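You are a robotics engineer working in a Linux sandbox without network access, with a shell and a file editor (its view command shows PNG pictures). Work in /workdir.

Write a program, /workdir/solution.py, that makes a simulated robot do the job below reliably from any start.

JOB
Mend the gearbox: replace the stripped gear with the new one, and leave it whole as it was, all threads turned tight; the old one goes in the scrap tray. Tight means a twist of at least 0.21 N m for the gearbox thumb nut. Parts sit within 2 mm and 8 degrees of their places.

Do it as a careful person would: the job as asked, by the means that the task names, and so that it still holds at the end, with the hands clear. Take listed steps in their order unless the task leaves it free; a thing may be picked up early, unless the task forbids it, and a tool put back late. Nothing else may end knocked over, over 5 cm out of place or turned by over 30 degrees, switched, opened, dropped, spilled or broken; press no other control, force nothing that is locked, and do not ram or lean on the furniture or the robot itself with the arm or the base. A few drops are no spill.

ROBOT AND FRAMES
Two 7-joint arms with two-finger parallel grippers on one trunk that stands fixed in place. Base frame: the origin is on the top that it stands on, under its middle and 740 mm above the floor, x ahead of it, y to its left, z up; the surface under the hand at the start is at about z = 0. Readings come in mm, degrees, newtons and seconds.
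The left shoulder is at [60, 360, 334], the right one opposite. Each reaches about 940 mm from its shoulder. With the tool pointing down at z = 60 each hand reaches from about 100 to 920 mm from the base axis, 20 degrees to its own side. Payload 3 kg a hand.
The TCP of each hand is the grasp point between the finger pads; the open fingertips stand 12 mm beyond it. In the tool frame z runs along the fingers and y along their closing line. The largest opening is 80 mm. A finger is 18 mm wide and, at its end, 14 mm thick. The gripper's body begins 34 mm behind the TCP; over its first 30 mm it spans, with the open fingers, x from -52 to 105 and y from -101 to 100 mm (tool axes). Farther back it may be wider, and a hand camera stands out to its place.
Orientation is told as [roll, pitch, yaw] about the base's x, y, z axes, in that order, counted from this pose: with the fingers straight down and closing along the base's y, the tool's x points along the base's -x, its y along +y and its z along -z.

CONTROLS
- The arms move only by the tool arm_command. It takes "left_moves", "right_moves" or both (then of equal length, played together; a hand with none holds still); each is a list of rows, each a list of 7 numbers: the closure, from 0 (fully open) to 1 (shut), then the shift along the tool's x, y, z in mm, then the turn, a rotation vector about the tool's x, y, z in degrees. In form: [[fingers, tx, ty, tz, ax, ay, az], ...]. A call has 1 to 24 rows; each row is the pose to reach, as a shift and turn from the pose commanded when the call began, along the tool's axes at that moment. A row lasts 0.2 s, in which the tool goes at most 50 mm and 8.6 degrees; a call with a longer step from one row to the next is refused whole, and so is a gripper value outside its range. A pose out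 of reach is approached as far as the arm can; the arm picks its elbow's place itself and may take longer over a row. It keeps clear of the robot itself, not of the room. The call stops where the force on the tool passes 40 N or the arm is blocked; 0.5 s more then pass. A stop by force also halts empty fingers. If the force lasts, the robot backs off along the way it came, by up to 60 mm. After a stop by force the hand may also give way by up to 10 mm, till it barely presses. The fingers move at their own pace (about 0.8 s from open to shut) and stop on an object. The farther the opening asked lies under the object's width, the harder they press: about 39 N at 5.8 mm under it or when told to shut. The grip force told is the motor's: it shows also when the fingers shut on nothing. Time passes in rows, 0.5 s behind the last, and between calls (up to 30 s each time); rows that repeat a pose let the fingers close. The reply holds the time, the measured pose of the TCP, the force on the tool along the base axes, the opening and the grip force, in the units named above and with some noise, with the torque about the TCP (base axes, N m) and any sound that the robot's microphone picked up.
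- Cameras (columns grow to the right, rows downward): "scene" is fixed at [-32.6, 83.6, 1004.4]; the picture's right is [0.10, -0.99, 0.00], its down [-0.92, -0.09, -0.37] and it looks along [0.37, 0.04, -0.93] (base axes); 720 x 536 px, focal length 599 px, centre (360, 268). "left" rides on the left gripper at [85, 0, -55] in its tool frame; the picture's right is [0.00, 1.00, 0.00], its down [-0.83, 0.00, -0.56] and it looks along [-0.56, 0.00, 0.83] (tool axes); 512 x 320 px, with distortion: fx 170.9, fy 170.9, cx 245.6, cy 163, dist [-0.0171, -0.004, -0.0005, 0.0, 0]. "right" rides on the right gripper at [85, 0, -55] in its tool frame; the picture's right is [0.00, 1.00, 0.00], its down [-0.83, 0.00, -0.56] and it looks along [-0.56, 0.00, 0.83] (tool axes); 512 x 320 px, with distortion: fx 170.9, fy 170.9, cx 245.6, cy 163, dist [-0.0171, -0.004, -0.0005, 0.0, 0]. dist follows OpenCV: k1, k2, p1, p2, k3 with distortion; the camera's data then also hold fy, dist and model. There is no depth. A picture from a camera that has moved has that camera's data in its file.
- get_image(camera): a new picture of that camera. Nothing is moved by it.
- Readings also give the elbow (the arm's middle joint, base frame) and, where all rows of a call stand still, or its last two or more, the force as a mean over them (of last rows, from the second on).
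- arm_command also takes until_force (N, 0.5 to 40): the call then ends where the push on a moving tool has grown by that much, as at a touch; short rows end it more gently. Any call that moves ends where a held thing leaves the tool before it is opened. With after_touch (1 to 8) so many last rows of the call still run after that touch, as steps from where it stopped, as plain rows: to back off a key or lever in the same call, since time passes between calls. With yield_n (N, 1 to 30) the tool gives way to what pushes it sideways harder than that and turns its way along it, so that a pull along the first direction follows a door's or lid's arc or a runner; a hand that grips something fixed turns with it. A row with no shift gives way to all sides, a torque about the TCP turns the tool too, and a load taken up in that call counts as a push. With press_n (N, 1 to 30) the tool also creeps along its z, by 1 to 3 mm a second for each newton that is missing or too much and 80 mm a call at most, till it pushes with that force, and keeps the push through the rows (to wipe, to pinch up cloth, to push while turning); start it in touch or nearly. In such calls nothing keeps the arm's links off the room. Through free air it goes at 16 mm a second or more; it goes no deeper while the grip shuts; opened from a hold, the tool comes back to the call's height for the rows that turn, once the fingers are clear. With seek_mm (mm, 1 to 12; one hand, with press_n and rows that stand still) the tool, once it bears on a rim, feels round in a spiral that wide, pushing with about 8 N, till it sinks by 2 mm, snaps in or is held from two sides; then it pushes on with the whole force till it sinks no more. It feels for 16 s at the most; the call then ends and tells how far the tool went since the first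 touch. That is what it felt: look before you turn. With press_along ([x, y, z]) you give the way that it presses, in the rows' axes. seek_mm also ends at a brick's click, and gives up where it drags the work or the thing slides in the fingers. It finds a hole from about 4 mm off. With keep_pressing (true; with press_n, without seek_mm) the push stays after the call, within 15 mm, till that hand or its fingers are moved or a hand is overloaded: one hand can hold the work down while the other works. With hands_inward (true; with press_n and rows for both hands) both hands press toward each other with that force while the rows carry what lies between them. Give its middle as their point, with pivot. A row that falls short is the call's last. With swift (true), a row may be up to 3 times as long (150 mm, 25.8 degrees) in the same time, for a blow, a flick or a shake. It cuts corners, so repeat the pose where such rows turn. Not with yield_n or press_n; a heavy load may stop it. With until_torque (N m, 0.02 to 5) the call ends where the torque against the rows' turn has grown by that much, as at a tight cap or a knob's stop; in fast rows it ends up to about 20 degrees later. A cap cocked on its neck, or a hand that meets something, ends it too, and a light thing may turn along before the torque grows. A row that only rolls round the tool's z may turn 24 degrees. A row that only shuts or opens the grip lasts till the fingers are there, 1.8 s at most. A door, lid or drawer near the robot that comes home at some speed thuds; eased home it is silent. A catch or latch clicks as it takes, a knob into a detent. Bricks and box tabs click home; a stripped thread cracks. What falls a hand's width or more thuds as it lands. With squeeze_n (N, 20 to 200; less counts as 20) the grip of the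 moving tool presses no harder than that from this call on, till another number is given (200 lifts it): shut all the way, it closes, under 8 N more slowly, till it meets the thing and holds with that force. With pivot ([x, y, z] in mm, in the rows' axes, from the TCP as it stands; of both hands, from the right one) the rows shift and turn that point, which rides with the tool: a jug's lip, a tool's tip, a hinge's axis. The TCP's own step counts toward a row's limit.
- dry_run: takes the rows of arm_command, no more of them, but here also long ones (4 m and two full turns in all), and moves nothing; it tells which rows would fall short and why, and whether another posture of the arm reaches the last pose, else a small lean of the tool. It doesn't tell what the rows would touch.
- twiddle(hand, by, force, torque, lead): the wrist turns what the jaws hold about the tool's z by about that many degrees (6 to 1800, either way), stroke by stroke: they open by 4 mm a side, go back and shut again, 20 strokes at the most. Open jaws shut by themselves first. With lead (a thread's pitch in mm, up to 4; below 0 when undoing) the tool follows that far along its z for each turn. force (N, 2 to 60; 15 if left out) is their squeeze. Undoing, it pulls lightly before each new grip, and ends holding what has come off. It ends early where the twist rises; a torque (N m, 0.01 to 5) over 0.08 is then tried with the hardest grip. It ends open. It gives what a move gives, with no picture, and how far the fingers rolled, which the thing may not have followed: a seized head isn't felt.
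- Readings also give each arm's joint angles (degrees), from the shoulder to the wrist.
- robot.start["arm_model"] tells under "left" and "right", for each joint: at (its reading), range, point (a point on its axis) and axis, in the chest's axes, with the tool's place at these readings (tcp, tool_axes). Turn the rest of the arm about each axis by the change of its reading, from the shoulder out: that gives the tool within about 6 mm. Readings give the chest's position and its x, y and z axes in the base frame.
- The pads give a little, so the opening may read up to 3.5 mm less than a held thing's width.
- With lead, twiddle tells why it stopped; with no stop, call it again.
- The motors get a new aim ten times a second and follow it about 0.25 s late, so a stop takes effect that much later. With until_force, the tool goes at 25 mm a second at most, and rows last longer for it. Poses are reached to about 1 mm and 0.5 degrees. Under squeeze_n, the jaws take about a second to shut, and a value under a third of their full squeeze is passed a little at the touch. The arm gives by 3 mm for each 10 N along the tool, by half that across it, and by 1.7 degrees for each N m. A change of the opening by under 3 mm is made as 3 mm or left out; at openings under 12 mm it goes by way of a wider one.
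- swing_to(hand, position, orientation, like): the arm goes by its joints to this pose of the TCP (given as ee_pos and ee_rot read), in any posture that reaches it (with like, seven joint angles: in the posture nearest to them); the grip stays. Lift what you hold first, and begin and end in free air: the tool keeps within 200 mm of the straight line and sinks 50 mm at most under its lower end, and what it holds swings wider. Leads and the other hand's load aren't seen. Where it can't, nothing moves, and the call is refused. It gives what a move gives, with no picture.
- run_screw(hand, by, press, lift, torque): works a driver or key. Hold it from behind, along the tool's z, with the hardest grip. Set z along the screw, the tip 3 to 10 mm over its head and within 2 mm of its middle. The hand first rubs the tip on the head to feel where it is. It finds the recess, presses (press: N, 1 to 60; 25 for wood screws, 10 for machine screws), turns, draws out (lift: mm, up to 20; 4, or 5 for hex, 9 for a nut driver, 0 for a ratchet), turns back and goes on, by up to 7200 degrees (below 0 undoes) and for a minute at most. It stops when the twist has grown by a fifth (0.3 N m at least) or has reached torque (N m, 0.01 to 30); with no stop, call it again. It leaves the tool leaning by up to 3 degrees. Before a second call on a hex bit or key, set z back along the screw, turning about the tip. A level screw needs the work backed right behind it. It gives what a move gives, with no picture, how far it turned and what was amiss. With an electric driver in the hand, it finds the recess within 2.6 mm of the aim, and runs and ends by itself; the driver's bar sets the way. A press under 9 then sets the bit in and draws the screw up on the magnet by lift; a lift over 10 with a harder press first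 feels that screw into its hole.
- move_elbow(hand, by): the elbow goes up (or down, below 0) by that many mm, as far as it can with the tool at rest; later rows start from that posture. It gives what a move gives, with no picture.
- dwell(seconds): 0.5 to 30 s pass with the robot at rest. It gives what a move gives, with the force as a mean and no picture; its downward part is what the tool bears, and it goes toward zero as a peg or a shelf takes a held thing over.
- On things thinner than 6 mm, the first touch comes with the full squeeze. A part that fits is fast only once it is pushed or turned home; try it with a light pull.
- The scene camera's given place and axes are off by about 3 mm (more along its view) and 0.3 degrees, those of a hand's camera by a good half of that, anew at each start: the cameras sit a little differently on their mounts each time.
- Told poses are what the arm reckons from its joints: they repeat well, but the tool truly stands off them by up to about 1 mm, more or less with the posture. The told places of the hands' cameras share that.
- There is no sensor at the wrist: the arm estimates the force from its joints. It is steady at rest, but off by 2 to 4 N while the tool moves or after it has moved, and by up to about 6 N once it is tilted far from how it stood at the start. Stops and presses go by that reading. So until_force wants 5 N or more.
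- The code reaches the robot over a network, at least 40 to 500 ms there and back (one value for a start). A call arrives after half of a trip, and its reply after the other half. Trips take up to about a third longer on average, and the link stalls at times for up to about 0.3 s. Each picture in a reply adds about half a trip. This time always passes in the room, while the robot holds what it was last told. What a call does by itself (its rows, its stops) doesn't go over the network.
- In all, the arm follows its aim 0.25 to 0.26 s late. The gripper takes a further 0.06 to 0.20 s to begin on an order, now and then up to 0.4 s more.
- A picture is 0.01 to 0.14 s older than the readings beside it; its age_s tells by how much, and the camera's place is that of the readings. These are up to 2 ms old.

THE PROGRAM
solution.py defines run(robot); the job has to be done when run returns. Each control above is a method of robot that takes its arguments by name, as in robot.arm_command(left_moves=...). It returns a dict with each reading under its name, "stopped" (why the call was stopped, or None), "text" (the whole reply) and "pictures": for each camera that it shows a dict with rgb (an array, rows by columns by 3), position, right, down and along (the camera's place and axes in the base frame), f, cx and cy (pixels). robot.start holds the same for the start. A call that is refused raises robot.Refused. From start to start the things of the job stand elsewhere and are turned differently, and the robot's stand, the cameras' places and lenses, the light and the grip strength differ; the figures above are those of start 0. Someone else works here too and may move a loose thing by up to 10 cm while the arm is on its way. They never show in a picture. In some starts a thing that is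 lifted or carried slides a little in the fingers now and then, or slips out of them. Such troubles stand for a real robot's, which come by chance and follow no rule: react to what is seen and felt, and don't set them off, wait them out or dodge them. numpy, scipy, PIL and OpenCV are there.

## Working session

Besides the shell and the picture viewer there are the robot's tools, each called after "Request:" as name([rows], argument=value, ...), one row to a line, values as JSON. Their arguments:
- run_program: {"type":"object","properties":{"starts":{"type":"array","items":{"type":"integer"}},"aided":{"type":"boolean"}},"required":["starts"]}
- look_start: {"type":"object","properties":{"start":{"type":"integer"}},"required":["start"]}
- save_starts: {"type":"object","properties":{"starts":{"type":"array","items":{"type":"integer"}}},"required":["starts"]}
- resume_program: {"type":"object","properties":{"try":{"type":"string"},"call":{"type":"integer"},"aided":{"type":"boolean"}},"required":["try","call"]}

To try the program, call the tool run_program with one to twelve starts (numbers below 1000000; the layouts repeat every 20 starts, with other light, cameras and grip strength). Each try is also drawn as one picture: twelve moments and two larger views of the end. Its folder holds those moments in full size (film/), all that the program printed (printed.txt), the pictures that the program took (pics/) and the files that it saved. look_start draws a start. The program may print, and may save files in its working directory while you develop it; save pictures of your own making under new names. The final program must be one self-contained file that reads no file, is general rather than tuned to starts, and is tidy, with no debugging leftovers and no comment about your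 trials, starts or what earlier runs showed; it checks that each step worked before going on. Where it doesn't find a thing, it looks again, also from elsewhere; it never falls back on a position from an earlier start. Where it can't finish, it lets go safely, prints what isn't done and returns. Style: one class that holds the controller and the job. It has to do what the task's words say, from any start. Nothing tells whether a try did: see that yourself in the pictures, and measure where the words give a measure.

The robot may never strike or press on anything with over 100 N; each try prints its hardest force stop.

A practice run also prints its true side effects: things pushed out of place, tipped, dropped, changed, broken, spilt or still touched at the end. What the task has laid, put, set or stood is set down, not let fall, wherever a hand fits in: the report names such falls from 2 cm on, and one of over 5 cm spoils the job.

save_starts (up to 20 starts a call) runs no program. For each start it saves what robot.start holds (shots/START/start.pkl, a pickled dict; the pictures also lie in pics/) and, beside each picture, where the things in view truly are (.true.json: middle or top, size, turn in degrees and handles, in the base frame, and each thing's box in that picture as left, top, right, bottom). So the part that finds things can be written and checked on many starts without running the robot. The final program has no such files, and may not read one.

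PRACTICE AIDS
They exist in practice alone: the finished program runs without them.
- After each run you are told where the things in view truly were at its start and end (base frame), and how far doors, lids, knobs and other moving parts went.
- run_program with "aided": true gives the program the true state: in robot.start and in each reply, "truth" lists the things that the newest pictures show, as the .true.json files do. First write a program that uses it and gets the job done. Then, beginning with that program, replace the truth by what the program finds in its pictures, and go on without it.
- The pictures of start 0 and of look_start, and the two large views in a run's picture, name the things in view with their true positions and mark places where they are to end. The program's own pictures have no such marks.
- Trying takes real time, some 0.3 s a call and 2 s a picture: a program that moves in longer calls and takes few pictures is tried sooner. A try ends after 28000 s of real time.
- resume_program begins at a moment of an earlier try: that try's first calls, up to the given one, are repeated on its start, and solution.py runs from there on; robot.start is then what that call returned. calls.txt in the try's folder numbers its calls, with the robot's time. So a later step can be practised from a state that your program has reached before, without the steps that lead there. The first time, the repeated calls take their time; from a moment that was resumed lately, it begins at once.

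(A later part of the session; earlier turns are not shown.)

```bash
cd /workdir; cat dev/core.py
```

```text
"""Mends the gearbox: its stripped gear goes in the scrap tray, the new one takes its place.

Things are found by colour in the hand cameras' pictures and then measured by laying the edges of
their known shapes on the edges seen. Lengths are in mm and angles in degrees.
"""
from collections import namedtuple
from dataclasses import dataclass, replace
from functools import partial
from itertools import product

import cv2
import numpy as np
from scipy import ndimage
from scipy.spatial.transform import Rotation


# ---------------------------------------------------------------- geometry

Pose = namedtuple("Pose", "p R")
UP = np.array([0.0, 0.0, 1.0])
TOOL_DOWN = np.diag([-1.0, 1.0, -1.0])


def turn(vector):
    return Rotation.from_rotvec(vector, degrees=True).as_matrix()


def turn_vector(R):
    return Rotation.from_matrix(R).as_rotvec(degrees=True)


def heading(R):
    return np.degrees(np.arctan2(R[1, 0] - R[0, 1], R[0, 0] + R[1, 1]))


def bearing(vector):
    return np.degrees(np.arctan2(vector[1], vector[0]))


def tilt(pose):
    return np.degrees(np.arccos(np.clip(pose.R[2, 2], -1, 1)))


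def direction(angle):
    return np.stack([np.cos(np.radians(angle)), np.sin(np.radians(angle))], -1)


def wrap(angle, period=360.0):
    return (angle + period / 2) % period - period / 2


def at_height(xy, z):
    return np.concatenate([xy, np.full((*np.shape(xy)[:-1], 1), float(z))], -1)


def upright(xy, z, yaw=0.0):
    return Pose(at_height(xy, z), turn(yaw * UP))


def pointing_down(xy, z, yaw=0.0, lean=(0, 0)):
    """A tool pose; lean is its roll and its pitch, which raises the camera's side."""
    return Pose(at_height(xy, z), Rotation.from_euler("ZXY", [yaw, *lean], degrees=True).as_matrix() @ TOOL_DOWN)


def raised(pose, by):
    return Pose(pose.p + by * UP, pose.R)


def backed(pose, by):
    return Pose(pose.p - by * pose.R[:, 2], pose.R)


def spun(pose, by):
    return Pose(pose.p, pose.R @ turn(by * UP))


def compose(a, b):
    return Pose(a.p + a.R @ b.p, a.R @ b.R)


def inverse(pose):
    return Pose(-pose.p @ pose.R, pose.R.T)


def to_base(pose, points):
    return points @ pose.R.T + pose.p


def to_local(pose, points):
    return (points - pose.p) @ pose.R


def apart(a, b):
    return np.linalg.norm(a.p[:2] - b.p[:2])


def gap(a, b):
    """The distance and the angle between two poses."""
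    return np.linalg.norm(b.p - a.p), np.linalg.norm(turn_vector(a.R.T @ b.R))


def between(a, b, share):
    return Pose(a.p + share * (b.p - a.p), a.R @ turn(share * turn_vector(a.R.T @ b.R)))


def away_from(centre, xy, radius):
    return centre + (xy - centre) * max(radius / np.linalg.norm(xy - centre), 1)


# ---------------------------------------------------------------- the things of the job

# An upright block with rounded corners. edges names what is traced of its top face: "none", "all",
# "far" (where no side shows), "bright" (lighter than its surround) or "hole" (darker).
# The face itself lies higher than these edges by crown.
Solid = namedtuple("Solid", "x y half_x half_y corner bottom top edges teeth phase crown", defaults=("none", 0, 0, 0))
# Points at one height that show a colour (weight above 0) or must not show it (below 0).
Mark = namedtuple("Mark", "colour weight xy z")


@dataclass(frozen=True, eq=False)
class Thing:
    name: str
    solids: list
    marks: list
    period: float       # the turn that leaves it looking the same
    width: float = 0    # between the fingers
    play: float = 0     # by which they open beyond that on the gearbox
    depth: float = 0    # of its foot under the grasp point
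    seat: float = 0     # height of its foot in the whole gearbox


def disc(x, y, radius, bottom, top, edges="none", teeth=0):
    return Solid(x, y, radius, radius, radius, bottom, top, edges, teeth)


def ring(radius, x=0.0):
    return [x, 0] + radius * direction(np.arange(0, 360, 30))


def frame(half_x, half_y, x=0.0):
    return [x, 0] + np.array([[i, j] for i in (-1, -0.5, 0, 0.5, 1) for j in (-1, -0.5, 0, 0.5, 1)
                              if 1 in (abs(i), abs(j))]) * [half_x, half_y]


def tray(half_x, half_y, top):
    return ([Solid(0, 0, half_x, half_y, 0, 0, 1, crown=TRAY_FLOOR - 1)]
            + [Solid(side * (half_x - 2), 0, 2, half_y, 0, 0, top) for side in (1, -1)]
            + [Solid(0, side * (half_y - 2), half_x, 2, 0, 0, top) for side in (1, -1)])


def gear(name, colour, edges):
    solids = [disc(0, 0, 11.8, 10, 22, "all"), disc(0, 0, 4.1, 0, 22, "hole"), disc(0, 0, 26, 0, 10, edges, 24)]
    marks = [Mark(colour, 0.3, ring(8), 22), Mark(colour, 0.7, ring(19), 10), Mark(colour, -0.7, ring(34), 10)]
    return Thing(name, solids, marks, 15, width=24, play=7, depth=24, seat=40)


STUD_TOP, THREAD_START, LEAD, TRAY_FLOOR = 83.0, 78.0, 1.25, 4.0
BODY = Solid(-12, 0, 85, 50, 2, 0, 36, "far", crown=2)
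PINION = disc(38, 0, 16, 40, 50, "bright", 14)
PLATFORM = disc(-52, 0, 30, 40, 50, "none", 28)
CORK = disc(-52, 0, 19, 65, 67, "bright")
GEARBOX = Thing(
    "gearbox",
    [BODY, PINION, PLATFORM, CORK, disc(-52, 0, 21, 60, 66), disc(-52, 0, 3, 66, 74),
     disc(0, 0, 4, 36, STUD_TOP)] + [disc(0, y, radius, 36, top) for y in (38, -38) for radius, top in ((6, 62), (3, 73))],
    [Mark("warm", 0.35, ring(14, -52), 67), Mark("warm", 0.2, ring(9, 38), 50), Mark("dark", 0.45, frame(79, 44, -12), 36),
     Mark("mat", -0.3, frame(79, 44, -12), 36), Mark("warm", -0.2, ring(27, -52), 55),
     Mark("pale", -0.4, frame(100, 65, -12), 20)], 360)
SCRAP_TRAY = Thing("scrap tray", tray(65, 65, 30),
                   [Mark("red", 1, frame(56, 56), 30), Mark("red", -0.7, frame(74, 74), 30)], 90)
SPARES_TRAY = Thing("spares tray", tray(90, 100, 12),
                    [Mark("pale", 1, frame(80, 90), 8), Mark("pale", -1, frame(100, 110), 8)], 180)
NUT = Thing("thumb nut", [disc(0, 0, 8, 0, 4, "all"), disc(0, 0, 4.3, 0, 14, "hole"), disc(0, 0, 13.9, 4, 14, "all")],
            [Mark("brass", 1, ring(9), 14), Mark("brass", -0.8, ring(21), 14)], 15, width=28, play=8, depth=14.5, seat=70)
BAR = Thing("bridge bar",
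            [disc(0, y, r, 0, 8, "hole") for y, r in ((-38, 3.1), (0, 4.2), (38, 3.1))] + [Solid(0, 0, 13.1, 47.2, 4.6, 0, 8, "all")],
            [Mark("blue", 1, frame(9, 43), 8), Mark("blue", -0.7, frame(19, 53), 8)], 180, width=26, play=4.5, depth=12, seat=62)
OLD_GEAR = gear("stripped gear", "brown", "all")
NEW_GEAR = gear("new gear", "white", "bright")


def outside(solid, xy):
    """Signed distance of points from a solid's outline."""
    q = np.abs(xy - [solid.x, solid.y]) - [solid.half_x, solid.half_y] + solid.corner
    return np.linalg.norm(np.maximum(q, 0), axis=-1) + np.minimum(q.max(-1), 0) - solid.corner


def outline(solid):
    """Points along a solid's outline, with their outward normals."""
    if solid.teeth:
        angles = solid.phase + 360 / solid.teeth * np.arange(solid.teeth)
        tooth = [(0, 0, 0), (1.4, 1.2, 68), (1.4, -1.2, -68), (2.8, 1.6, 68), (2.8, -1.6, -68)]
        points = [(solid.corner - drop) * direction(angles) + aside * direction(angles + 90) for drop, aside, _ in tooth]
        return np.concatenate(points) + [solid.x, solid.y], np.concatenate([direction(angles + a) for _, _, a in tooth])
    points, angles, bend = [], [], int(solid.corner)
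    corners = (np.array([solid.half_x, solid.half_y]) - solid.corner) * [[1, 1], [-1, 1], [-1, -1], [1, -1]]
    for k in range(4):
        side = corners[(k + 1) % 4] - corners[k]
        straight = int(np.linalg.norm(side) / 3)
        points += [corners[k]] * bend + [corners[k] + side * (i + 0.5) / straight for i in range(straight)]
        angles += [90 * (k + (i + 0.5) / bend) for i in range(bend)] + [90 * (k + 1)] * straight
    normals = direction(np.array(angles))
    return np.array(points) + solid.corner * normals + [solid.x, solid.y], normals


def skin(part):
    """Points round the faces of a part."""
    return np.concatenate([at_height(outline(solid._replace(teeth=0))[0][::2], z)
                           for solid in part.solids if solid.edges != "hole" for z in (solid.bottom, solid.top)])


def facets(part, count=250):
    """Points scattered evenly over a part, with their outward normals."""
    def distance(points):
        xy, z = points[..., :2], points[..., 2]
        solids = [np.maximum(outside(solid, xy), np.maximum(solid.bottom - z, z - solid.top))
                  for solid in part.solids if solid.edges != "hole"]
        return np.max([np.min(solids, 0)] + [-outside(solid, xy) for solid in part.solids if solid.edges == "hole"], 0)

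    points = np.random.default_rng(0).uniform(skin(part).min(0) - 1, skin(part).max(0) + 1, (40 * count, 3))
    points = points[np.abs(distance(points) + 0.7) < 0.4][:count]
    return points, distance(points[:, None] + np.eye(3) / 2) - distance(points[:, None] - np.eye(3) / 2)


def rim_centre(part):
    """The middle of a part's widest solid, which is its last."""
    return (part.solids[-1].bottom + part.solids[-1].top) / 2 * UP


def turned_over(part, place):
    """The pose that leaves a part's rim where it is, the other way up."""
    return compose(place, Pose(2 * rim_centre(part), turn([0, 180, 0])))


def lowest(part, place):
    return to_base(place, skin(part))[:, 2].min()


def two_faced(part):
    """A part with the edges of its undersides too, which show when it lies askew."""
    return replace(part, solids=[solid._replace(bottom=solid.top, top=solid.bottom) for solid in part.solids] + part.solids)


def hidden(bodies, points, eye, margin=1.5):
    """Which points are covered, as seen from eye, by any of the bodies (pairs of a pose and solids)."""
    covered = np.zeros(points.shape[:-1], bool)
    for pose, solids in bodies:
        local, source = to_local(pose, points), to_local(pose, eye)
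        rise = source[2] - local[..., 2] + 1e-6
        for solid in solids:
            if solid.edges != "hole":
                z = np.linspace(solid.bottom, solid.top, 7).reshape(-1, *[1] * rise.ndim)
                share = (z - local[..., 2]) / rise
                crossing = local[..., :2] + (source - local)[..., :2] * share[..., None]
                covered |= ((share * np.abs(rise) > 0.5) & (share < 1) & (outside(solid, crossing) < margin)).any(0)
    return covered


def clearance(bodies, points):
    """The distance of each point from the nearest of the bodies, which count as filled down to the table."""
    least = np.full(points.shape[:-1], np.inf)
    for pose, solids in bodies:
        local = to_local(pose, points)
        for solid in solids:
            least = np.minimum(least, np.maximum(outside(solid, local[..., :2]), local[..., 2] - solid.top - solid.crown))
    return least


# ---------------------------------------------------------------- pictures

FINGER = [(13, -1, 16), (-7, -1, 19), (-26, 10, 38)]  # along the tool's z: inner and outer face
MAT_RGB = np.array([0.36, 0.50, 0.47])
CELL = 2.5


def camera(view, mount=None):
    """Place and axes (rows: right, down, along) of a picture's camera, corrected by its mounting error."""
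    mount = view["mount"] if mount is None else mount
    return view["position"] + mount[:3] @ view["axes"], turn(mount[3:]).T @ view["axes"]


def project(view, points, mount=None):
    place, axes = camera(view, mount)
    local = (points - place) @ axes.T
    x, y = np.moveaxis(np.clip(local[..., :2] / np.maximum(local[..., 2:], 1.0), -2.2, 2.2), -1, 0)
    k1, k2, p1, p2, k3 = view.get("dist", np.zeros(5))
    r2 = np.minimum(x * x + y * y, 4.5)
    radial = 1 + r2 * (k1 + r2 * (k2 + r2 * k3))
    u = x * radial + 2 * p1 * x * y + p2 * (r2 + 2 * x * x)
    v = y * radial + p1 * (r2 + 2 * y * y) + 2 * p2 * x * y
    return np.stack([view["f"] * u + view["cx"], view.get("fy", view["f"]) * v + view["cy"]], -1)


def sample(image, pixels):
    """Interpolated values of an image at an array of pixel positions; zero outside it."""
    if image.ndim == 3:
        return np.stack([sample(image[..., c], pixels) for c in range(image.shape[2])], -1)
    return ndimage.map_coordinates(image, [pixels[..., 1], pixels[..., 0]], order=1)


def camera_axes(picture):
    u, _, vt = np.linalg.svd(np.array([picture["right"], picture["down"], picture["along"]], float))
    return u @ vt


def make_view(picture, tcp, rig, mount, opening):
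    """A hand camera's picture, tied to the tool, with its colours sorted and the hand itself masked."""
    view = dict(picture, axes=camera_axes(picture), mount=mount)
    tool = view["tool"] = Pose(tcp, view["axes"].T @ rig.R)
    view["position"] = to_base(tool, rig.p)
    rgb = cv2.GaussianBlur(view["rgb"].astype(np.float32) / 255, (0, 0), 0.6)
    view["lab"] = cv2.cvtColor(rgb, cv2.COLOR_RGB2Lab)

    clear = view["clear"] = np.zeros(rgb.shape[:2], np.float32)
    clear[5:int(project(view, to_base(tool, -22 * UP))[1]), 5:-5] = 1
    for side in (1, -1):
        for section in zip(FINGER, FINGER[1:]):
            corners = [[x, side * (opening / 2 + y), z] for x in (-11, 11) for z, *faces in section for y in faces]
            pixels = project(view, to_base(tool, np.array(corners))).round().astype(np.int32)
            cv2.fillConvexPoly(clear, cv2.convexHull(pixels), 0)

    hue, vivid, _ = cv2.split(cv2.cvtColor(rgb, cv2.COLOR_RGB2HSV))
    teal = (hue > 135) & (hue < 200) & (vivid > 0.12) & (clear > 0)
    if teal.sum() > 2000:
        rgb = (rgb * MAT_RGB / np.median(rgb[teal], axis=0)).astype(np.float32)
    hue, vivid, light = cv2.split(cv2.cvtColor(rgb, cv2.COLOR_RGB2HSV))
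    colours = dict(
        mat=(hue > 135) & (hue < 198) & (vivid > 0.13), blue=(hue > 203) & (hue < 245) & (vivid > 0.3),
        red=((hue < 13) | (hue > 345)) & (vivid > 0.5), brown=(hue > 13) & (hue < 31) & (vivid > 0.5),
        brass=(hue > 33) & (hue < 100) & (vivid > 0.42), warm=(hue > 20) & (hue < 65) & (vivid > 0.4),
        pale=(hue > 15) & (hue < 70) & (vivid < 0.42) & (light > 0.35), dark=(vivid < 0.3) & (light < 0.48),
        white=rgb.min(2).clip(0, 1))
    view.update({name: shown * clear for name, shown in colours.items()})
    return view


def plan_view(view, colour, points):
    """How much each point of a level grid shows a colour; white counts as such against its surround."""
    plan = sample(view[colour], project(view, points))
    if colour == "white":
        surround = cv2.medianBlur((plan * 255).astype(np.uint8), int(90 / CELL) | 1) / 255
        plan = np.clip((plan / np.maximum(surround, 0.3) - 1.05) / 0.12, 0, 1)
    return plan


def level_grid(middle, half_size):
    steps = [np.arange(-int(half / CELL), int(half / CELL) + 1) * CELL for half in half_size]
    return middle + np.stack(np.meshgrid(*steps, indexing="ij"), -1)


def distance_from(region):
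    """Each grid point's distance from a region, below zero inside it."""
    return CELL * (ndimage.distance_transform_edt(~region) - ndimage.distance_transform_edt(region))


def likely_places(view, thing, middle, half_size, height=0, allowed=lambda points: True):
    """The few upright poses at this height where the picture best shows a thing's colours."""
    pad = int(max(np.linalg.norm(mark.xy, axis=1).max() for mark in thing.marks) / CELL) + 1
    grid = level_grid(middle, np.add(half_size, pad * CELL))
    plans = [plan_view(view, mark.colour, at_height(grid, height + mark.z)) for mark in thing.marks]
    grid = grid[pad:-pad, pad:-pad]
    rows, columns = grid.shape[:2]
    yaws = np.arange(0, thing.period, 5 if thing.period > 15 else 15)
    scores = np.zeros((len(yaws), rows, columns), np.float32)
    for score, yaw in zip(scores, yaws):
        for plan, mark in zip(plans, thing.marks):
            cells = np.round(mark.xy @ turn(yaw * UP)[:2, :2].T / CELL).astype(int) + pad
            score += mark.weight / len(cells) * sum(plan[i:i + rows, j:j + columns] for i, j in cells)
    scores = ndimage.gaussian_filter(scores, (0.6, 0.8, 0.8), mode=("wrap", "nearest", "nearest"))
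    best, places = scores.max(0) * allowed(at_height(grid, height)), []
    while len(places) < 4 and best.max() > 0.42:
        i, j = np.unravel_index(best.argmax(), best.shape)
        places.append((best[i, j], upright(grid[i, j], height, yaws[scores[:, i, j].argmax()])))
        best[np.linalg.norm(grid - grid[i, j], axis=2) < 25] = 0
    return places


def lying_flat(view, part, middle, half_size):
    """The likely poses of a part that lies flat on the table or in a tray, either way up."""
    overhang = skin(part)[:, 2].max() - 2 * rim_centre(part)[2]
    return ([pose for _, pose in likely_places(view, part, middle, half_size, 2)]
            + [turned_over(part, pose) for _, pose in likely_places(view, part, middle, half_size, 2 + overhang)])


def colour_space(view, part, cells, gearbox):
    """For stacked level grids, from 1 where a picture shows a part's colour to -1 where it shows another.

    The gearbox's own wheels have like colours, so what is seen on them counts less."""
    shown = np.stack([plan_view(view, part.marks[0].colour, cells[:, :, k]) for k in range(cells.shape[2])], 2)
    trust = view["clear"].copy()
    for wheel in (PINION, PLATFORM, CORK) if part is not BAR else ():
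        rim = outline(wheel._replace(teeth=0))[0]
        pixels = project(view, to_base(gearbox, np.concatenate([at_height(rim, wheel.bottom), at_height(rim, wheel.top)])))
        cv2.fillConvexPoly(trust, cv2.convexHull(pixels.round().astype(np.int32)), 0.25)
    return (2 * shown - 1) * sample(trust, project(view, cells))


def coverage(views, part, cells, spaces):
    """A function of rim centres and turns: how much of its own colour less others the part covers in the pictures."""
    points, normals = facets(part)
    spokes = points - rim_centre(part)

    def rate(p, R):
        index = np.moveaxis(p[:, None] + spokes @ R.transpose(0, 2, 1) - cells[0, 0, 0], -1, 0) / CELL
        total = 0
        for view, space in zip(views, spaces):
            sight = camera(view)[0] - p
            facing = np.einsum("pi,pij->pj", sight / np.linalg.norm(sight, axis=1, keepdims=True), R) @ normals.T
            total += (facing.clip(0) * ndimage.map_coordinates(space, index, order=1, cval=-1)).mean(1)
        return 4 * total / len(views)

    return rate


def climb(rate, starts, count=300):
    """The best poses that are reached by random steps uphill from some of these points."""
    random = np.random.default_rng(0)
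    p, R = random.choice(starts, count), turn(random.normal(0, 180, (count, 3)))
    scores = rate(p, R)
    for size in np.linspace(1, 0.1, 80):
        new_p, new_R = p + random.normal(0, 5 * size, (count, 3)), turn(random.normal(0, 20 * size, (count, 3))) @ R
        new_scores = rate(new_p, new_R)
        better = new_scores > scores
        p[better], R[better], scores[better] = new_p[better], new_R[better], new_scores[better]
    poses = []
    while len(poses) < 10 and scores.max() > 0:
        k = scores.argmax()
        poses.append(Pose(p[k], R[k]))
        scores[(np.linalg.norm(p - p[k], axis=1) < 12) & (R[:, :, 2] @ R[k, :, 2] > 0.85)] = 0
    return poses


def traced(view, solid, pose, bodies, mount):
    """The edge points of a solid that a picture should show, and their tangents, in the thing's frame."""
    eye = camera(view, mount)[0]
    source = to_local(pose, eye)
    xy, normals = outline(solid)
    steepness = (source[2] - solid.top + 1e-6) / (solid.top - solid.bottom)
    side_shown = ((source[:2] - xy) * normals).sum(1) / abs(steepness)
    if steepness > 0:
        keep = {"far": side_shown < 0, "all": (side_shown < 0.3) | (side_shown > 2.5)}.get(solid.edges, True)
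    else:
        keep = (side_shown > 2.5) & (solid.edges != "hole") & (solid.teeth == 0)
    points, beside = at_height(xy, solid.top), at_height(xy + 1.6 * normals * (steepness < 0), solid.top)
    keep = keep & (sample(view["clear"], project(view, to_base(pose, points), mount)) > 0.9)
    keep &= ~hidden(bodies, to_base(pose, beside), eye)
    return points[keep], np.cross(np.copysign(UP, source[2] - solid.top), at_height(normals, 0))[keep]


def nearest_edges(view, pixels, normals, reach, edges):
    """Offset along each normal to the clearest edge nearby, and how far that edge is to be trusted."""
    steps = np.arange(-reach - 1.5, reach + 1.51, 0.5)
    line = pixels[:, None] + steps[None, :, None] * normals[:, None]
    tangents = normals[:, None, ::-1] * [1, -1]
    profile = sum(sample(view["lab"], line + side * tangents) for side in (-0.7, 0, 0.7)) / 3
    change = profile[:, 4:] - profile[:, :-4]
    slope = np.linalg.norm(change, axis=2)
    before, here, after, steps = slope[:, :-2], slope[:, 1:-1], slope[:, 2:], steps[3:-3]
    polarity = {"bright": -1, "hole": 1}.get(edges, 0)
    peaks = (here >= before) & (here >= after) & (polarity * change[:, 1:-1, 0] >= 0)
    best = np.arange(len(pixels)), (peaks * np.sqrt(here) * np.exp(-0.5 * (steps / reach) ** 2)).argmax(1)
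    between = 0.25 * (before - after) / np.minimum(before - 2 * here + after, -1e-6)
    return steps[best[1]] + between[best].clip(-0.5, 0.5), peaks[best] * np.clip((here[best] - 2) / 6, 0, 1)


def tooth_phase(views, solid, pose, bodies, mount=None):
    """The angle at which a gear's teeth stand in its thing's frame."""
    angles = np.arange(12 * solid.teeth) * 30 / solid.teeth
    circle = to_base(pose, at_height([solid.x, solid.y] + (solid.corner - 2.2) * direction(angles), solid.top))
    total = 0j
    for view in views:
        pixels = project(view, circle, mount)
        seen = (sample(view["clear"], pixels) > 0.9) & ~hidden(bodies, circle, camera(view, mount)[0])
        light = sample(view["lab"][..., 0], pixels)
        ripple = (light - ndimage.uniform_filter1d(light, 12, mode="wrap")) * seen
        total += ripple @ np.exp(1j * np.radians(angles) * solid.teeth)
    return np.degrees(np.angle(total)) / solid.teeth


Fit = namedtuple("Fit", "pose quality mount")


def fit(views, thing, guess, slack, others=(), mount_slack=(0,) * 6):
    """Move a thing's pose (and the camera's mounting error) until its edges lie on those in the pictures.

    slack is how far the guess may be off along and about the thing's own axes; others are the bodies
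    that may cover it. The quality is the share of its edge points that were found in place."""
    spread = np.concatenate([slack, mount_slack]).clip(1e-4)
    solids, x = list(thing.solids), np.zeros(12)

    def state(x):
        return compose(guess, Pose(x[:3], turn(x[3:6]))), views[0]["mount"] + x[6:]

    for stage, reach in enumerate((6, 4, 3, 2, 1.5, 1.5)):
        pose, mount = state(x)
        nudged = [state(x + 0.01 * nudge) for nudge in np.eye(12)]
        bodies, found = [(pose, solids), *others], []
        for i, solid in enumerate(solids):
            if solid.edges == "none":
                continue
            if solid.teeth and stage < 3:
                solid = disc(solid.x, solid.y, solid.corner - 1.5, solid.bottom, solid.top, solid.edges)
            elif solid.teeth and stage == 3:
                solid = solids[i] = solid._replace(phase=tooth_phase(views, solid, pose, bodies, mount))
            for view in views:
                points, tangents = traced(view, solid, pose, bodies, mount)
                pixels = project(view, to_base(pose, points), mount)
                along = project(view, to_base(pose, points + 0.1 * tangents), mount) - pixels
                normals = along[:, ::-1] * [-1, 1] / np.linalg.norm(along, axis=1, keepdims=True).clip(1e-9)
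                slopes = [((project(view, to_base(p, points), m) - pixels) * normals).sum(1) / 0.01 for p, m in nudged]
                found.append(np.column_stack([*nearest_edges(view, pixels, normals, reach, solid.edges), *slopes]))
        found = np.concatenate(found)
        offsets, trust, slopes, step = found[:, 0], found[:, 1], found[:, 2:], np.zeros(12)
        for scale in reach * np.array([1, 0.7, 0.5, 0.4, 0.3, 0.3]):
            weight = trust / (1 + ((offsets - slopes @ step) / scale) ** 2) ** 2
            step = np.linalg.solve(slopes.T @ (weight[:, None] * slopes) + np.diag(spread ** -2.0),
                                   slopes.T @ (weight * offsets) - x / spread ** 2)
        x = x + step
    pose, mount = state(x)
    if solids[-1].teeth:
        pose = spun(pose, solids[-1].phase)
    in_place = (np.abs(offsets - slopes @ step) < 0.8) & (trust > 0.1)
    return Fit(pose, in_place.sum() / max(len(offsets), 30 * len(views)), mount)


def best_fit(fits):
    """The best of a series of fits, which is cut short at a plainly good one."""
    best = next(fits)
    while best.quality < 0.8 and (other := next(fits, None)):
        best = other if other.quality > best.quality + 0.03 else best
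    return best
```

```bash
cd /workdir; sed -n 296,505p dev/job.py; cat dev/mk.sh dev/mkinj.sh dev/dbg.py
```

```text
    def leads(self, view, part):
        """The places where a picture from high above suggests a part, the likeliest first."""
        if place := self.search(view, part, *AREA, least_quality=0.2):
            yield place
        grid = level_grid(*AREA)
        shown = colour_space(view, part, at_height(grid, 10)[:, :, None], self.places[GEARBOX])[..., 0]
        shown = ndimage.gaussian_filter(shown, part.solids[-1].half_x / 4 / CELL) * (np.minimum(self.open_table, self.room) > 3)
        for xy in grid[shown > 0.2][np.argsort(-shown[shown > 0.2])]:
            yield upright(xy, 0)
        if part in self.places:
            yield self.seat(part)

    def search(self, view, part, middle, half_size, least_quality=0.6):
        """Where a picture shows a part lying upright on the table; None if nowhere."""
        gearbox, fits = (self.places[GEARBOX], GEARBOX.solids), []

        def allowed(points):
            free = self.on_map(np.minimum(self.open_table, self.room) if self.in_doubt else self.room, points) > 10
            return free & ~hidden([gearbox], points, camera(view)[0])

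        for score, guess in likely_places(view, part, middle, half_size, 2, allowed):
            found = fit([view], part, guess, (3, 3, 2, 2, 2, 4 if part is BAR else 0), self.bodies(part))
            if found.quality >= least_quality:
                fits.append((score + found.quality, found.pose))
        return max(fits, key=lambda entry: entry[0])[1] if fits else None

    def search_askew(self, views, part):
        """Where pictures from several sides show a part, whichever way up it lies; None if nowhere."""
        bodies, middle = self.bodies(part), self.places[part].p[:2]
        cells = np.stack([at_height(level_grid(middle, (130, 130)), z) for z in np.arange(-5, 115, CELL)], 2)
        taken = (clearance(bodies, cells) < -1) | (cells[..., 2] < -1) | (self.on_map(self.room, cells) < -20)
        spaces = [np.where(taken, -2, colour_space(view, part, cells, self.places[GEARBOX])) for view in views]
        rate, dense = coverage(views, part, cells, spaces), ndimage.gaussian_filter(np.mean(spaces, 0), 1.5)
        model, slack = two_faced(part), np.array([4, 4, 4, 15, 15, 10 if part is BAR else 0])
        guesses = [(pose, slack / 4) for pose in lying_flat(views[0], part, middle, (130, 130))]
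        for guess in climb(rate, cells[dense >= dense.max() - 0.5]):
            rough = fit(views, model, backed(guess, rim_centre(part)[2]), slack, bodies).pose
            guesses += [(rough, slack / 2), (turned_over(part, rough), slack / 2)][:1 if part is BAR else 2]
        best, best_merit = None, 0.52
        for guess in guesses:
            pose, quality, _ = fit(views, model, *guess, bodies)
            points = to_base(pose, skin(part))
            support = min(points[:, 2].min(), clearance(bodies, points).min())
            covered = rate(to_base(pose, rim_centre(part))[None], pose.R[None])[0]
            merit = quality + 0.5 * covered - 0.06 * np.clip(abs(support) - 1.5, 0, 8)
            if merit > best_merit:
                best, best_merit = pose, merit
        return turned_over(part, best) if best and part is BAR and tilt(best) > 90 else best

    def search_stud(self, view, part):
        """Where a picture shows a part on the stud; None if it is not there."""
        slack = (0.3, 0.3, 3, 1, 1, 2 if part is BAR else 0)
        found = best_fit(fit([view], part, self.seat(part, height), slack, self.bodies(part))
                         for height in np.arange(part.seat, STUD_TOP + 2, 6))
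        if found.quality < 0.6:
            return None
        local = compose(inverse(self.places[GEARBOX]), found.pose)
        return spun(self.seat(part, max(local.p[2], part.seat)), heading(local.R))

    def viewpoint(self, place, swing=0):
        """A pose from which the camera sees a place, drawn back from tall things as far as need be."""
        yaw, inward = self.easy_yaw(place.p) + swing, direction(bearing(GATE - place.p))
        poses = [pointing_down(place.p[:2] + 25 * direction(yaw + more) + back * inward, TRAVEL_HEIGHT, yaw + more)
                 for back in range(0, 150, 15) for more in (0, 25, -25)]
        return max(poses, key=lambda pose: min(self.on_map(self.room, to_base(pose, HAND)).min(), -10))

    def measure_gearbox(self, view):
        """Measure the gearbox anew from close by, unless a fallen part may be covering it."""
        found = fit([view], GEARBOX, self.places[GEARBOX], (3, 3, 0, 0, 0, 3), self.bodies(GEARBOX))
        if found.quality >= 0.6:
            self.note_gearbox(found.pose)
        elif not self.in_doubt:
            self.survey()
            raise Mishap("the gearbox is not where it was")

    def measure_loose(self, view, part):
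        """Measure a loose part anew, from close by and from where it was found."""
        slack = np.array([3, 3, 5, 4, 4, 3 if part is BAR else 0])
        place = fit([*self.views, view], part, self.places[part], slack, self.bodies(part)).pose
        if fit([view], part, place, slack / 4, self.bodies(part)).quality < 0.5:
            raise Mishap(f"the {part.name} is no longer where it was")
        self.places[part] = place if tilt(place) > 3 else upright(place.p[:2], max(place.p[2], 0), heading(place.R))

    def calibrate(self):
        """Learn how the hand's camera sits on its mount, from three views of the gearbox."""
        gearbox, views = self.places[GEARBOX], []
        for swing in (75, 0, -75):
            yaw = self.easy_yaw(gearbox.p) + swing
            self.travel(pointing_down(gearbox.p[:2] + 35 * direction(yaw), TRAVEL_HEIGHT, yaw))
            views.append(self.look())
        for _ in range(2):
            gearbox, quality, mount = fit(views, GEARBOX, gearbox, (5, 5, 1, 0, 0, 4), self.bodies(GEARBOX),
                                          (2, 2, 2, 0.3, 0.3, 0.3))
        if quality < 0.6:
            self.survey()
            raise Mishap("the gearbox is not where it was")
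        self.mounts[self.hand] = mount
        self.note_gearbox(gearbox)

    def examine(self, part):
        """Look for a part round its last place, from three sides if need be; None if it is not there."""
        self.views = []
        for swing in (0, 70, -70):
            self.travel(self.viewpoint(self.places[part], swing))
            view = self.look()
            self.views.append(view)
            if apart(self.places[part], self.places[GEARBOX]) < 100:
                self.measure_gearbox(view)
                if place := self.search_stud(view, part):
                    return place
            if not self.in_doubt and (place := self.search(view, part, self.places[part].p[:2], (150, 150))):
                return place
        return self.search_askew(self.views, part)

    def locate(self, part, onward):
        """Find a part from above, with the hand that is to take it on to the pose onward."""
        for _ in range(6):
            if self.was_searched(self.places[part]):
                self.survey(part)
            hand, margin = self.best_hand(self.places[part], onward)
            self.use(hand if margin >= 0 else self.best_hand(self.places[part])[0])
            if self.hand not in self.mounts and self.reach_margin(self.places[GEARBOX].p) >= 0:
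                self.calibrate()
            last = self.places[part]
            self.searched.append(last)
            if place := self.examine(part):
                change = heading(place.R.T @ last.R)
                self.places[part] = spun(place, change - wrap(change, part.period))
                if apart(place, last) < 40:
                    self.in_doubt, self.searched = tilt(place) > 5, []
                    return
        raise Mishap(f"the {part.name} was not found")

    def holds_square(self):
        return self.width < self.held.width + 3 and gap(self.grasp, Pose(UP, GRIP_AXES))[1] < 3.5

    def measure_grasp(self, view):
        """See how the held part lies in the fingers, where it may have slid down or tipped."""
        part, tool = self.held, view["tool"]
        found = best_fit(fit([view], part, compose(tool, raised(self.grasp, slide)), (0.2, 0.1, 2, 3, 0.1, 0.1))
                         for slide in (0, 3, 6, 9))
        seen = compose(inverse(tool), found.pose)
        if found.quality < 0.55 or tilt(seen) < 176.5:
            raise Mishap(f"the {part.name} does not lie well in the fingers")
        if abs(slide := seen.p[2] - self.grasp.p[2]) > 1.2:
            self.grasp = raised(self.grasp, slide)
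        self.places[part] = compose(self.tool(), self.grasp)

    def measure_nut(self):
        view = self.look()
        self.measure_gearbox(view)
        if not (place := self.search_stud(view, NUT)):
            raise Mishap("the thumb nut is not on the stud")
        self.places[NUT] = place

    def meshing_turn(self, view):
        """The turn at which the middle gear's teeth fall between those of both its neighbours."""
        total = 0j
        for neighbour in (PINION, PLATFORM):
            phase = tooth_phase([view], neighbour, self.places[GEARBOX], self.bodies())
            total += np.exp(1j * np.radians(180 - phase * neighbour.teeth))
        return np.degrees(np.angle(total)) / 24

    # ------------------------------------------------------------ taking and putting

    def plain_grips(self, part, place, play, grasp=None):
        """The grips along a part's axis, one for each turn that leaves it looking the same."""
        grasp = grasp or Pose(part.depth * UP, GRIP_AXES)
        return [Grip(compose(spun(place, yaw), inverse(grasp)), grasp, part.width, play, 150 * (part is BAR and yaw == 0))
                for yaw in np.arange(0, 360, part.period)]

    def spans(self, part, place):
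        """Where fingers can close on a part: the line, the middle, how far behind that the tool stays, and a bonus.

        Fingers that close along neither a diameter nor the axis turn the part in a way that is not known."""
        level, middle = at_height(direction(np.arange(0, 180, 15)), 0), skin(part)[:, 2].max() / 2 * UP
        if part is BAR:
            diameters, level = [place.R[:, 0]], []
        elif 8 < tilt(place) < 172:
            diameters = [np.cross(UP, place.R[:, 2]) / np.sin(np.radians(tilt(place)))]
        else:
            diameters, level = level, []
        for along in (0, 18, -18, 34, -34) if part is BAR else (0,):
            for axes, centre, backs, bonus in ((diameters, rim_centre(part), (4, 9), 0), ([place.R[:, 2]], middle, (4, 9, 16), 0),
                                               (level, middle, (4, 9), -250)):
                for axis, back in product(axes, backs):
                    yield axis, to_base(place, centre + [0, along, 0]), back, bonus - 2 * back - 0.7 * abs(along)

    def other_grips(self, part, place):
        """The grips across a loose part's rim or faces, which are the better the more they lean toward its top."""
        foot, grips = lowest(part, place), []
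        for (axis, centre, back, bonus), way in product(self.spans(part, place), (1, -1)):
            roll, width = way * np.degrees(np.arcsin(np.clip(axis[2], -1, 1))), np.ptp(skin(part) @ place.R.T @ axis)
            for pitch in PITCHES if abs(roll) < 50 else ():
                tool = pointing_down(centre[:2], centre[2], bearing(way * axis) - 90, (np.clip(roll, -30, 30), pitch))
                tool = backed(tool, back)
                tool = raised(tool, max(foot + 1.5 - to_base(tool, fingers(width))[:, 2].min(), 0))
                if to_base(tool, HAND)[:, 2].min() > min(foot, TRAY_FLOOR) + 2:
                    grasp = compose(inverse(tool), place)
                    worth = bonus - 80 - 2.5 * disorder(180 - tilt(grasp))
                    grips += [Grip(tool, grasp, width, 14, worth), Grip(tool, grasp, width, 6, worth - 25)]
        return grips

    def ways_to_grip(self, part):
        place = self.places[part]
        if self.on_stud(part):
            return self.plain_grips(part, place, part.play)
        plain = self.plain_grips(part, place, 14) if tilt(place) < 35 else []
        return plain + [grip._replace(play=6, bonus=grip.bonus - 25) for grip in plain] + self.other_grips(part, place)
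#!/bin/bash
cd /workdir/dev; cat core.py job.py > full.py
if [ "$1" = final ]; then cp full.py ../solution.py; else cat full.py dbg.py > ../solution.py; fi
python -m pyflakes full.py 2>/dev/null; python -c "import full"
#!/bin/bash
cd /workdir/dev; ./mk.sh; (cat full.py dbg.py inj.py; echo "$1") > ../solution.py


# ---- development only
import time as _time
np.set_printoptions(precision=1, suppress=True, linewidth=220)
_log = open('log.txt', 'w')
def _L(*a):
    print(*a, file=_log, flush=True)
def _P(p):
    return 'None' if p is None else f"{np.round(p.p,1)} yaw {heading(p.R):.1f} tilt {tilt(p):.1f}"
_fit = fit
def fit(views, thing, guess, slack, others=(), mount_slack=(0,) * 6):
    r = _fit(views, thing, guess, slack, others, mount_slack)
    _L('      fit', thing.name, len(views), 'q %.2f' % r.quality, _P(r.pose), '| from', _P(guess), *([np.round(r.mount, 2).tolist()] if max(mount_slack) else []))
    return r
MAXM = 6
class Abort(Exception): pass
class Dev(GearboxMender):
    n = 0
    emax = 0
    def call(self, control, **o):
        try:
            return super().call(control, **o)
        finally:
            self.n += 1; t = self.tool(); rows = o.pop(self.hand + '_moves', []); r = self.readings
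            E = np.array(self.reading('elbow')); self.emax = max(self.emax, abs(E[1]))
            extra = [l for l in r['text'].split('\n') if not l.startswith(('left_', 'right_', 'chest', 't:', 'stopped')) and not any(k in l for k in ('mean', 'stops so', 'joints allow', 'head pan'))]
            _L(f"   #{self.n} t{r['t']:.0f} {self.hand[0]}", f'n{len(rows)}' if rows else control, (o if rows else '') or '', t.p, self.reading('ee_rot'), 'F', self.reading('contact_force'), 'Tz', self.reading('ft_torque')[2], 'w', self.reading('gripper_width'), 'Ey %.0f' % E[1], (r['stopped'] or '').split(';')[0], *extra)
    truth = None
    def true(self, part):
        return [(t['centre'], t['tilt']) for t in self.truth or [] if part.name in t['name']]
    def twist(self, a):
        r = super().twist(a); self.tw = getattr(self, 'tw', []) + [r]; return r
    def look(self):
        v = super().look(); self.n += 1
        import pickle; pickle.dump(dict(n=self.n, hand=self.hand, tcp=self.tool().p, w=self.reading('gripper_width'), mount=v['mount'], pic={k: v[k] for k in 'rgb position right down along f fy cx cy dist'.split()}, rig=tuple(self.rigs[self.hand]), places={t.name: tuple(p) for t, p in self.places.items()}, truth=self.truth), open(f'look{self.n:03d}.pkl', 'wb')) if self.in_doubt else None
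        _L(f'   #{self.n} look', self.hand, 'w', self.reading('gripper_width'), 'tcp', v['tool'].p.tolist())
        return v
def _wrap(name):
    f = getattr(GearboxMender, name)
    def g(self, *a, **k):
        if name not in ('roomiest', 'use', 'release'): _L('>', name, *[getattr(x, 'name', '') for x in a if isinstance(x, Thing)])
        try: r = f(self, *a, **k)
        except Mishap as m:
            if name in ('bring', 'tighten', 'find_things') and m is not getattr(self, 'lastm', None): self.lastm = m; _L('!! MISHAP', m); self.mis = getattr(self, 'mis', 0) + 1
            if getattr(self, 'mis', 0) >= MAXM: raise Abort(m)
            raise
        if name in ('locate',): _L('   =', _P(self.places[a[0]]), 'mid', to_base(self.places[a[0]], a[0].solids[-1].top / 2 * UP if a[0] in (NUT, BAR) else 11 * UP), 'TRUE', self.true(a[0]))
        if name == 'roomiest': _L('   =', r.tool.p, 'turn %.0f' % self.wrist_turn(r.tool), 'lean', np.degrees(np.arcsin(r.tool.R[2, :2])), 'play',r.play,'w %.0f bonus %.0f strain %.0f' % (r.width, r.bonus, self.strain(r.tool)), 'of', len(a[0]))
        if name in ('measure_grasp', 'pick'): _L('   grasp', self.grasp.p, turn_vector(GRIP_AXES.T @ self.grasp.R))
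        if name in ('meshing_turn', 'tighten'): _L('   =', r)
        return r
    setattr(Dev, name, g)
for _n in 'roomiest search_askew survey calibrate locate measure_grasp meshing_turn reach_for pick lift release set_down park pass_over measure_nut scrap fit_on run_nut tighten bring use find_things'.split(): _wrap(_n)
DEV = Dev
def run(robot):
    d = DEV(robot); gi = robot.get_image
    def get_image(**k):
        r = gi(**k); d.truth = r.get('truth'); return r
    class Proxy:
        def __getattr__(self, k): return get_image if k == 'get_image' else getattr(robot, k)
    d.robot = Proxy()
    try: d.mend()
    except Abort as a: print('ABORT', a)
    print('t', d.readings['t'], 'calls', d.n, 'emax', d.emax, 'twists', getattr(d, 'tw', [])[-8:])
```

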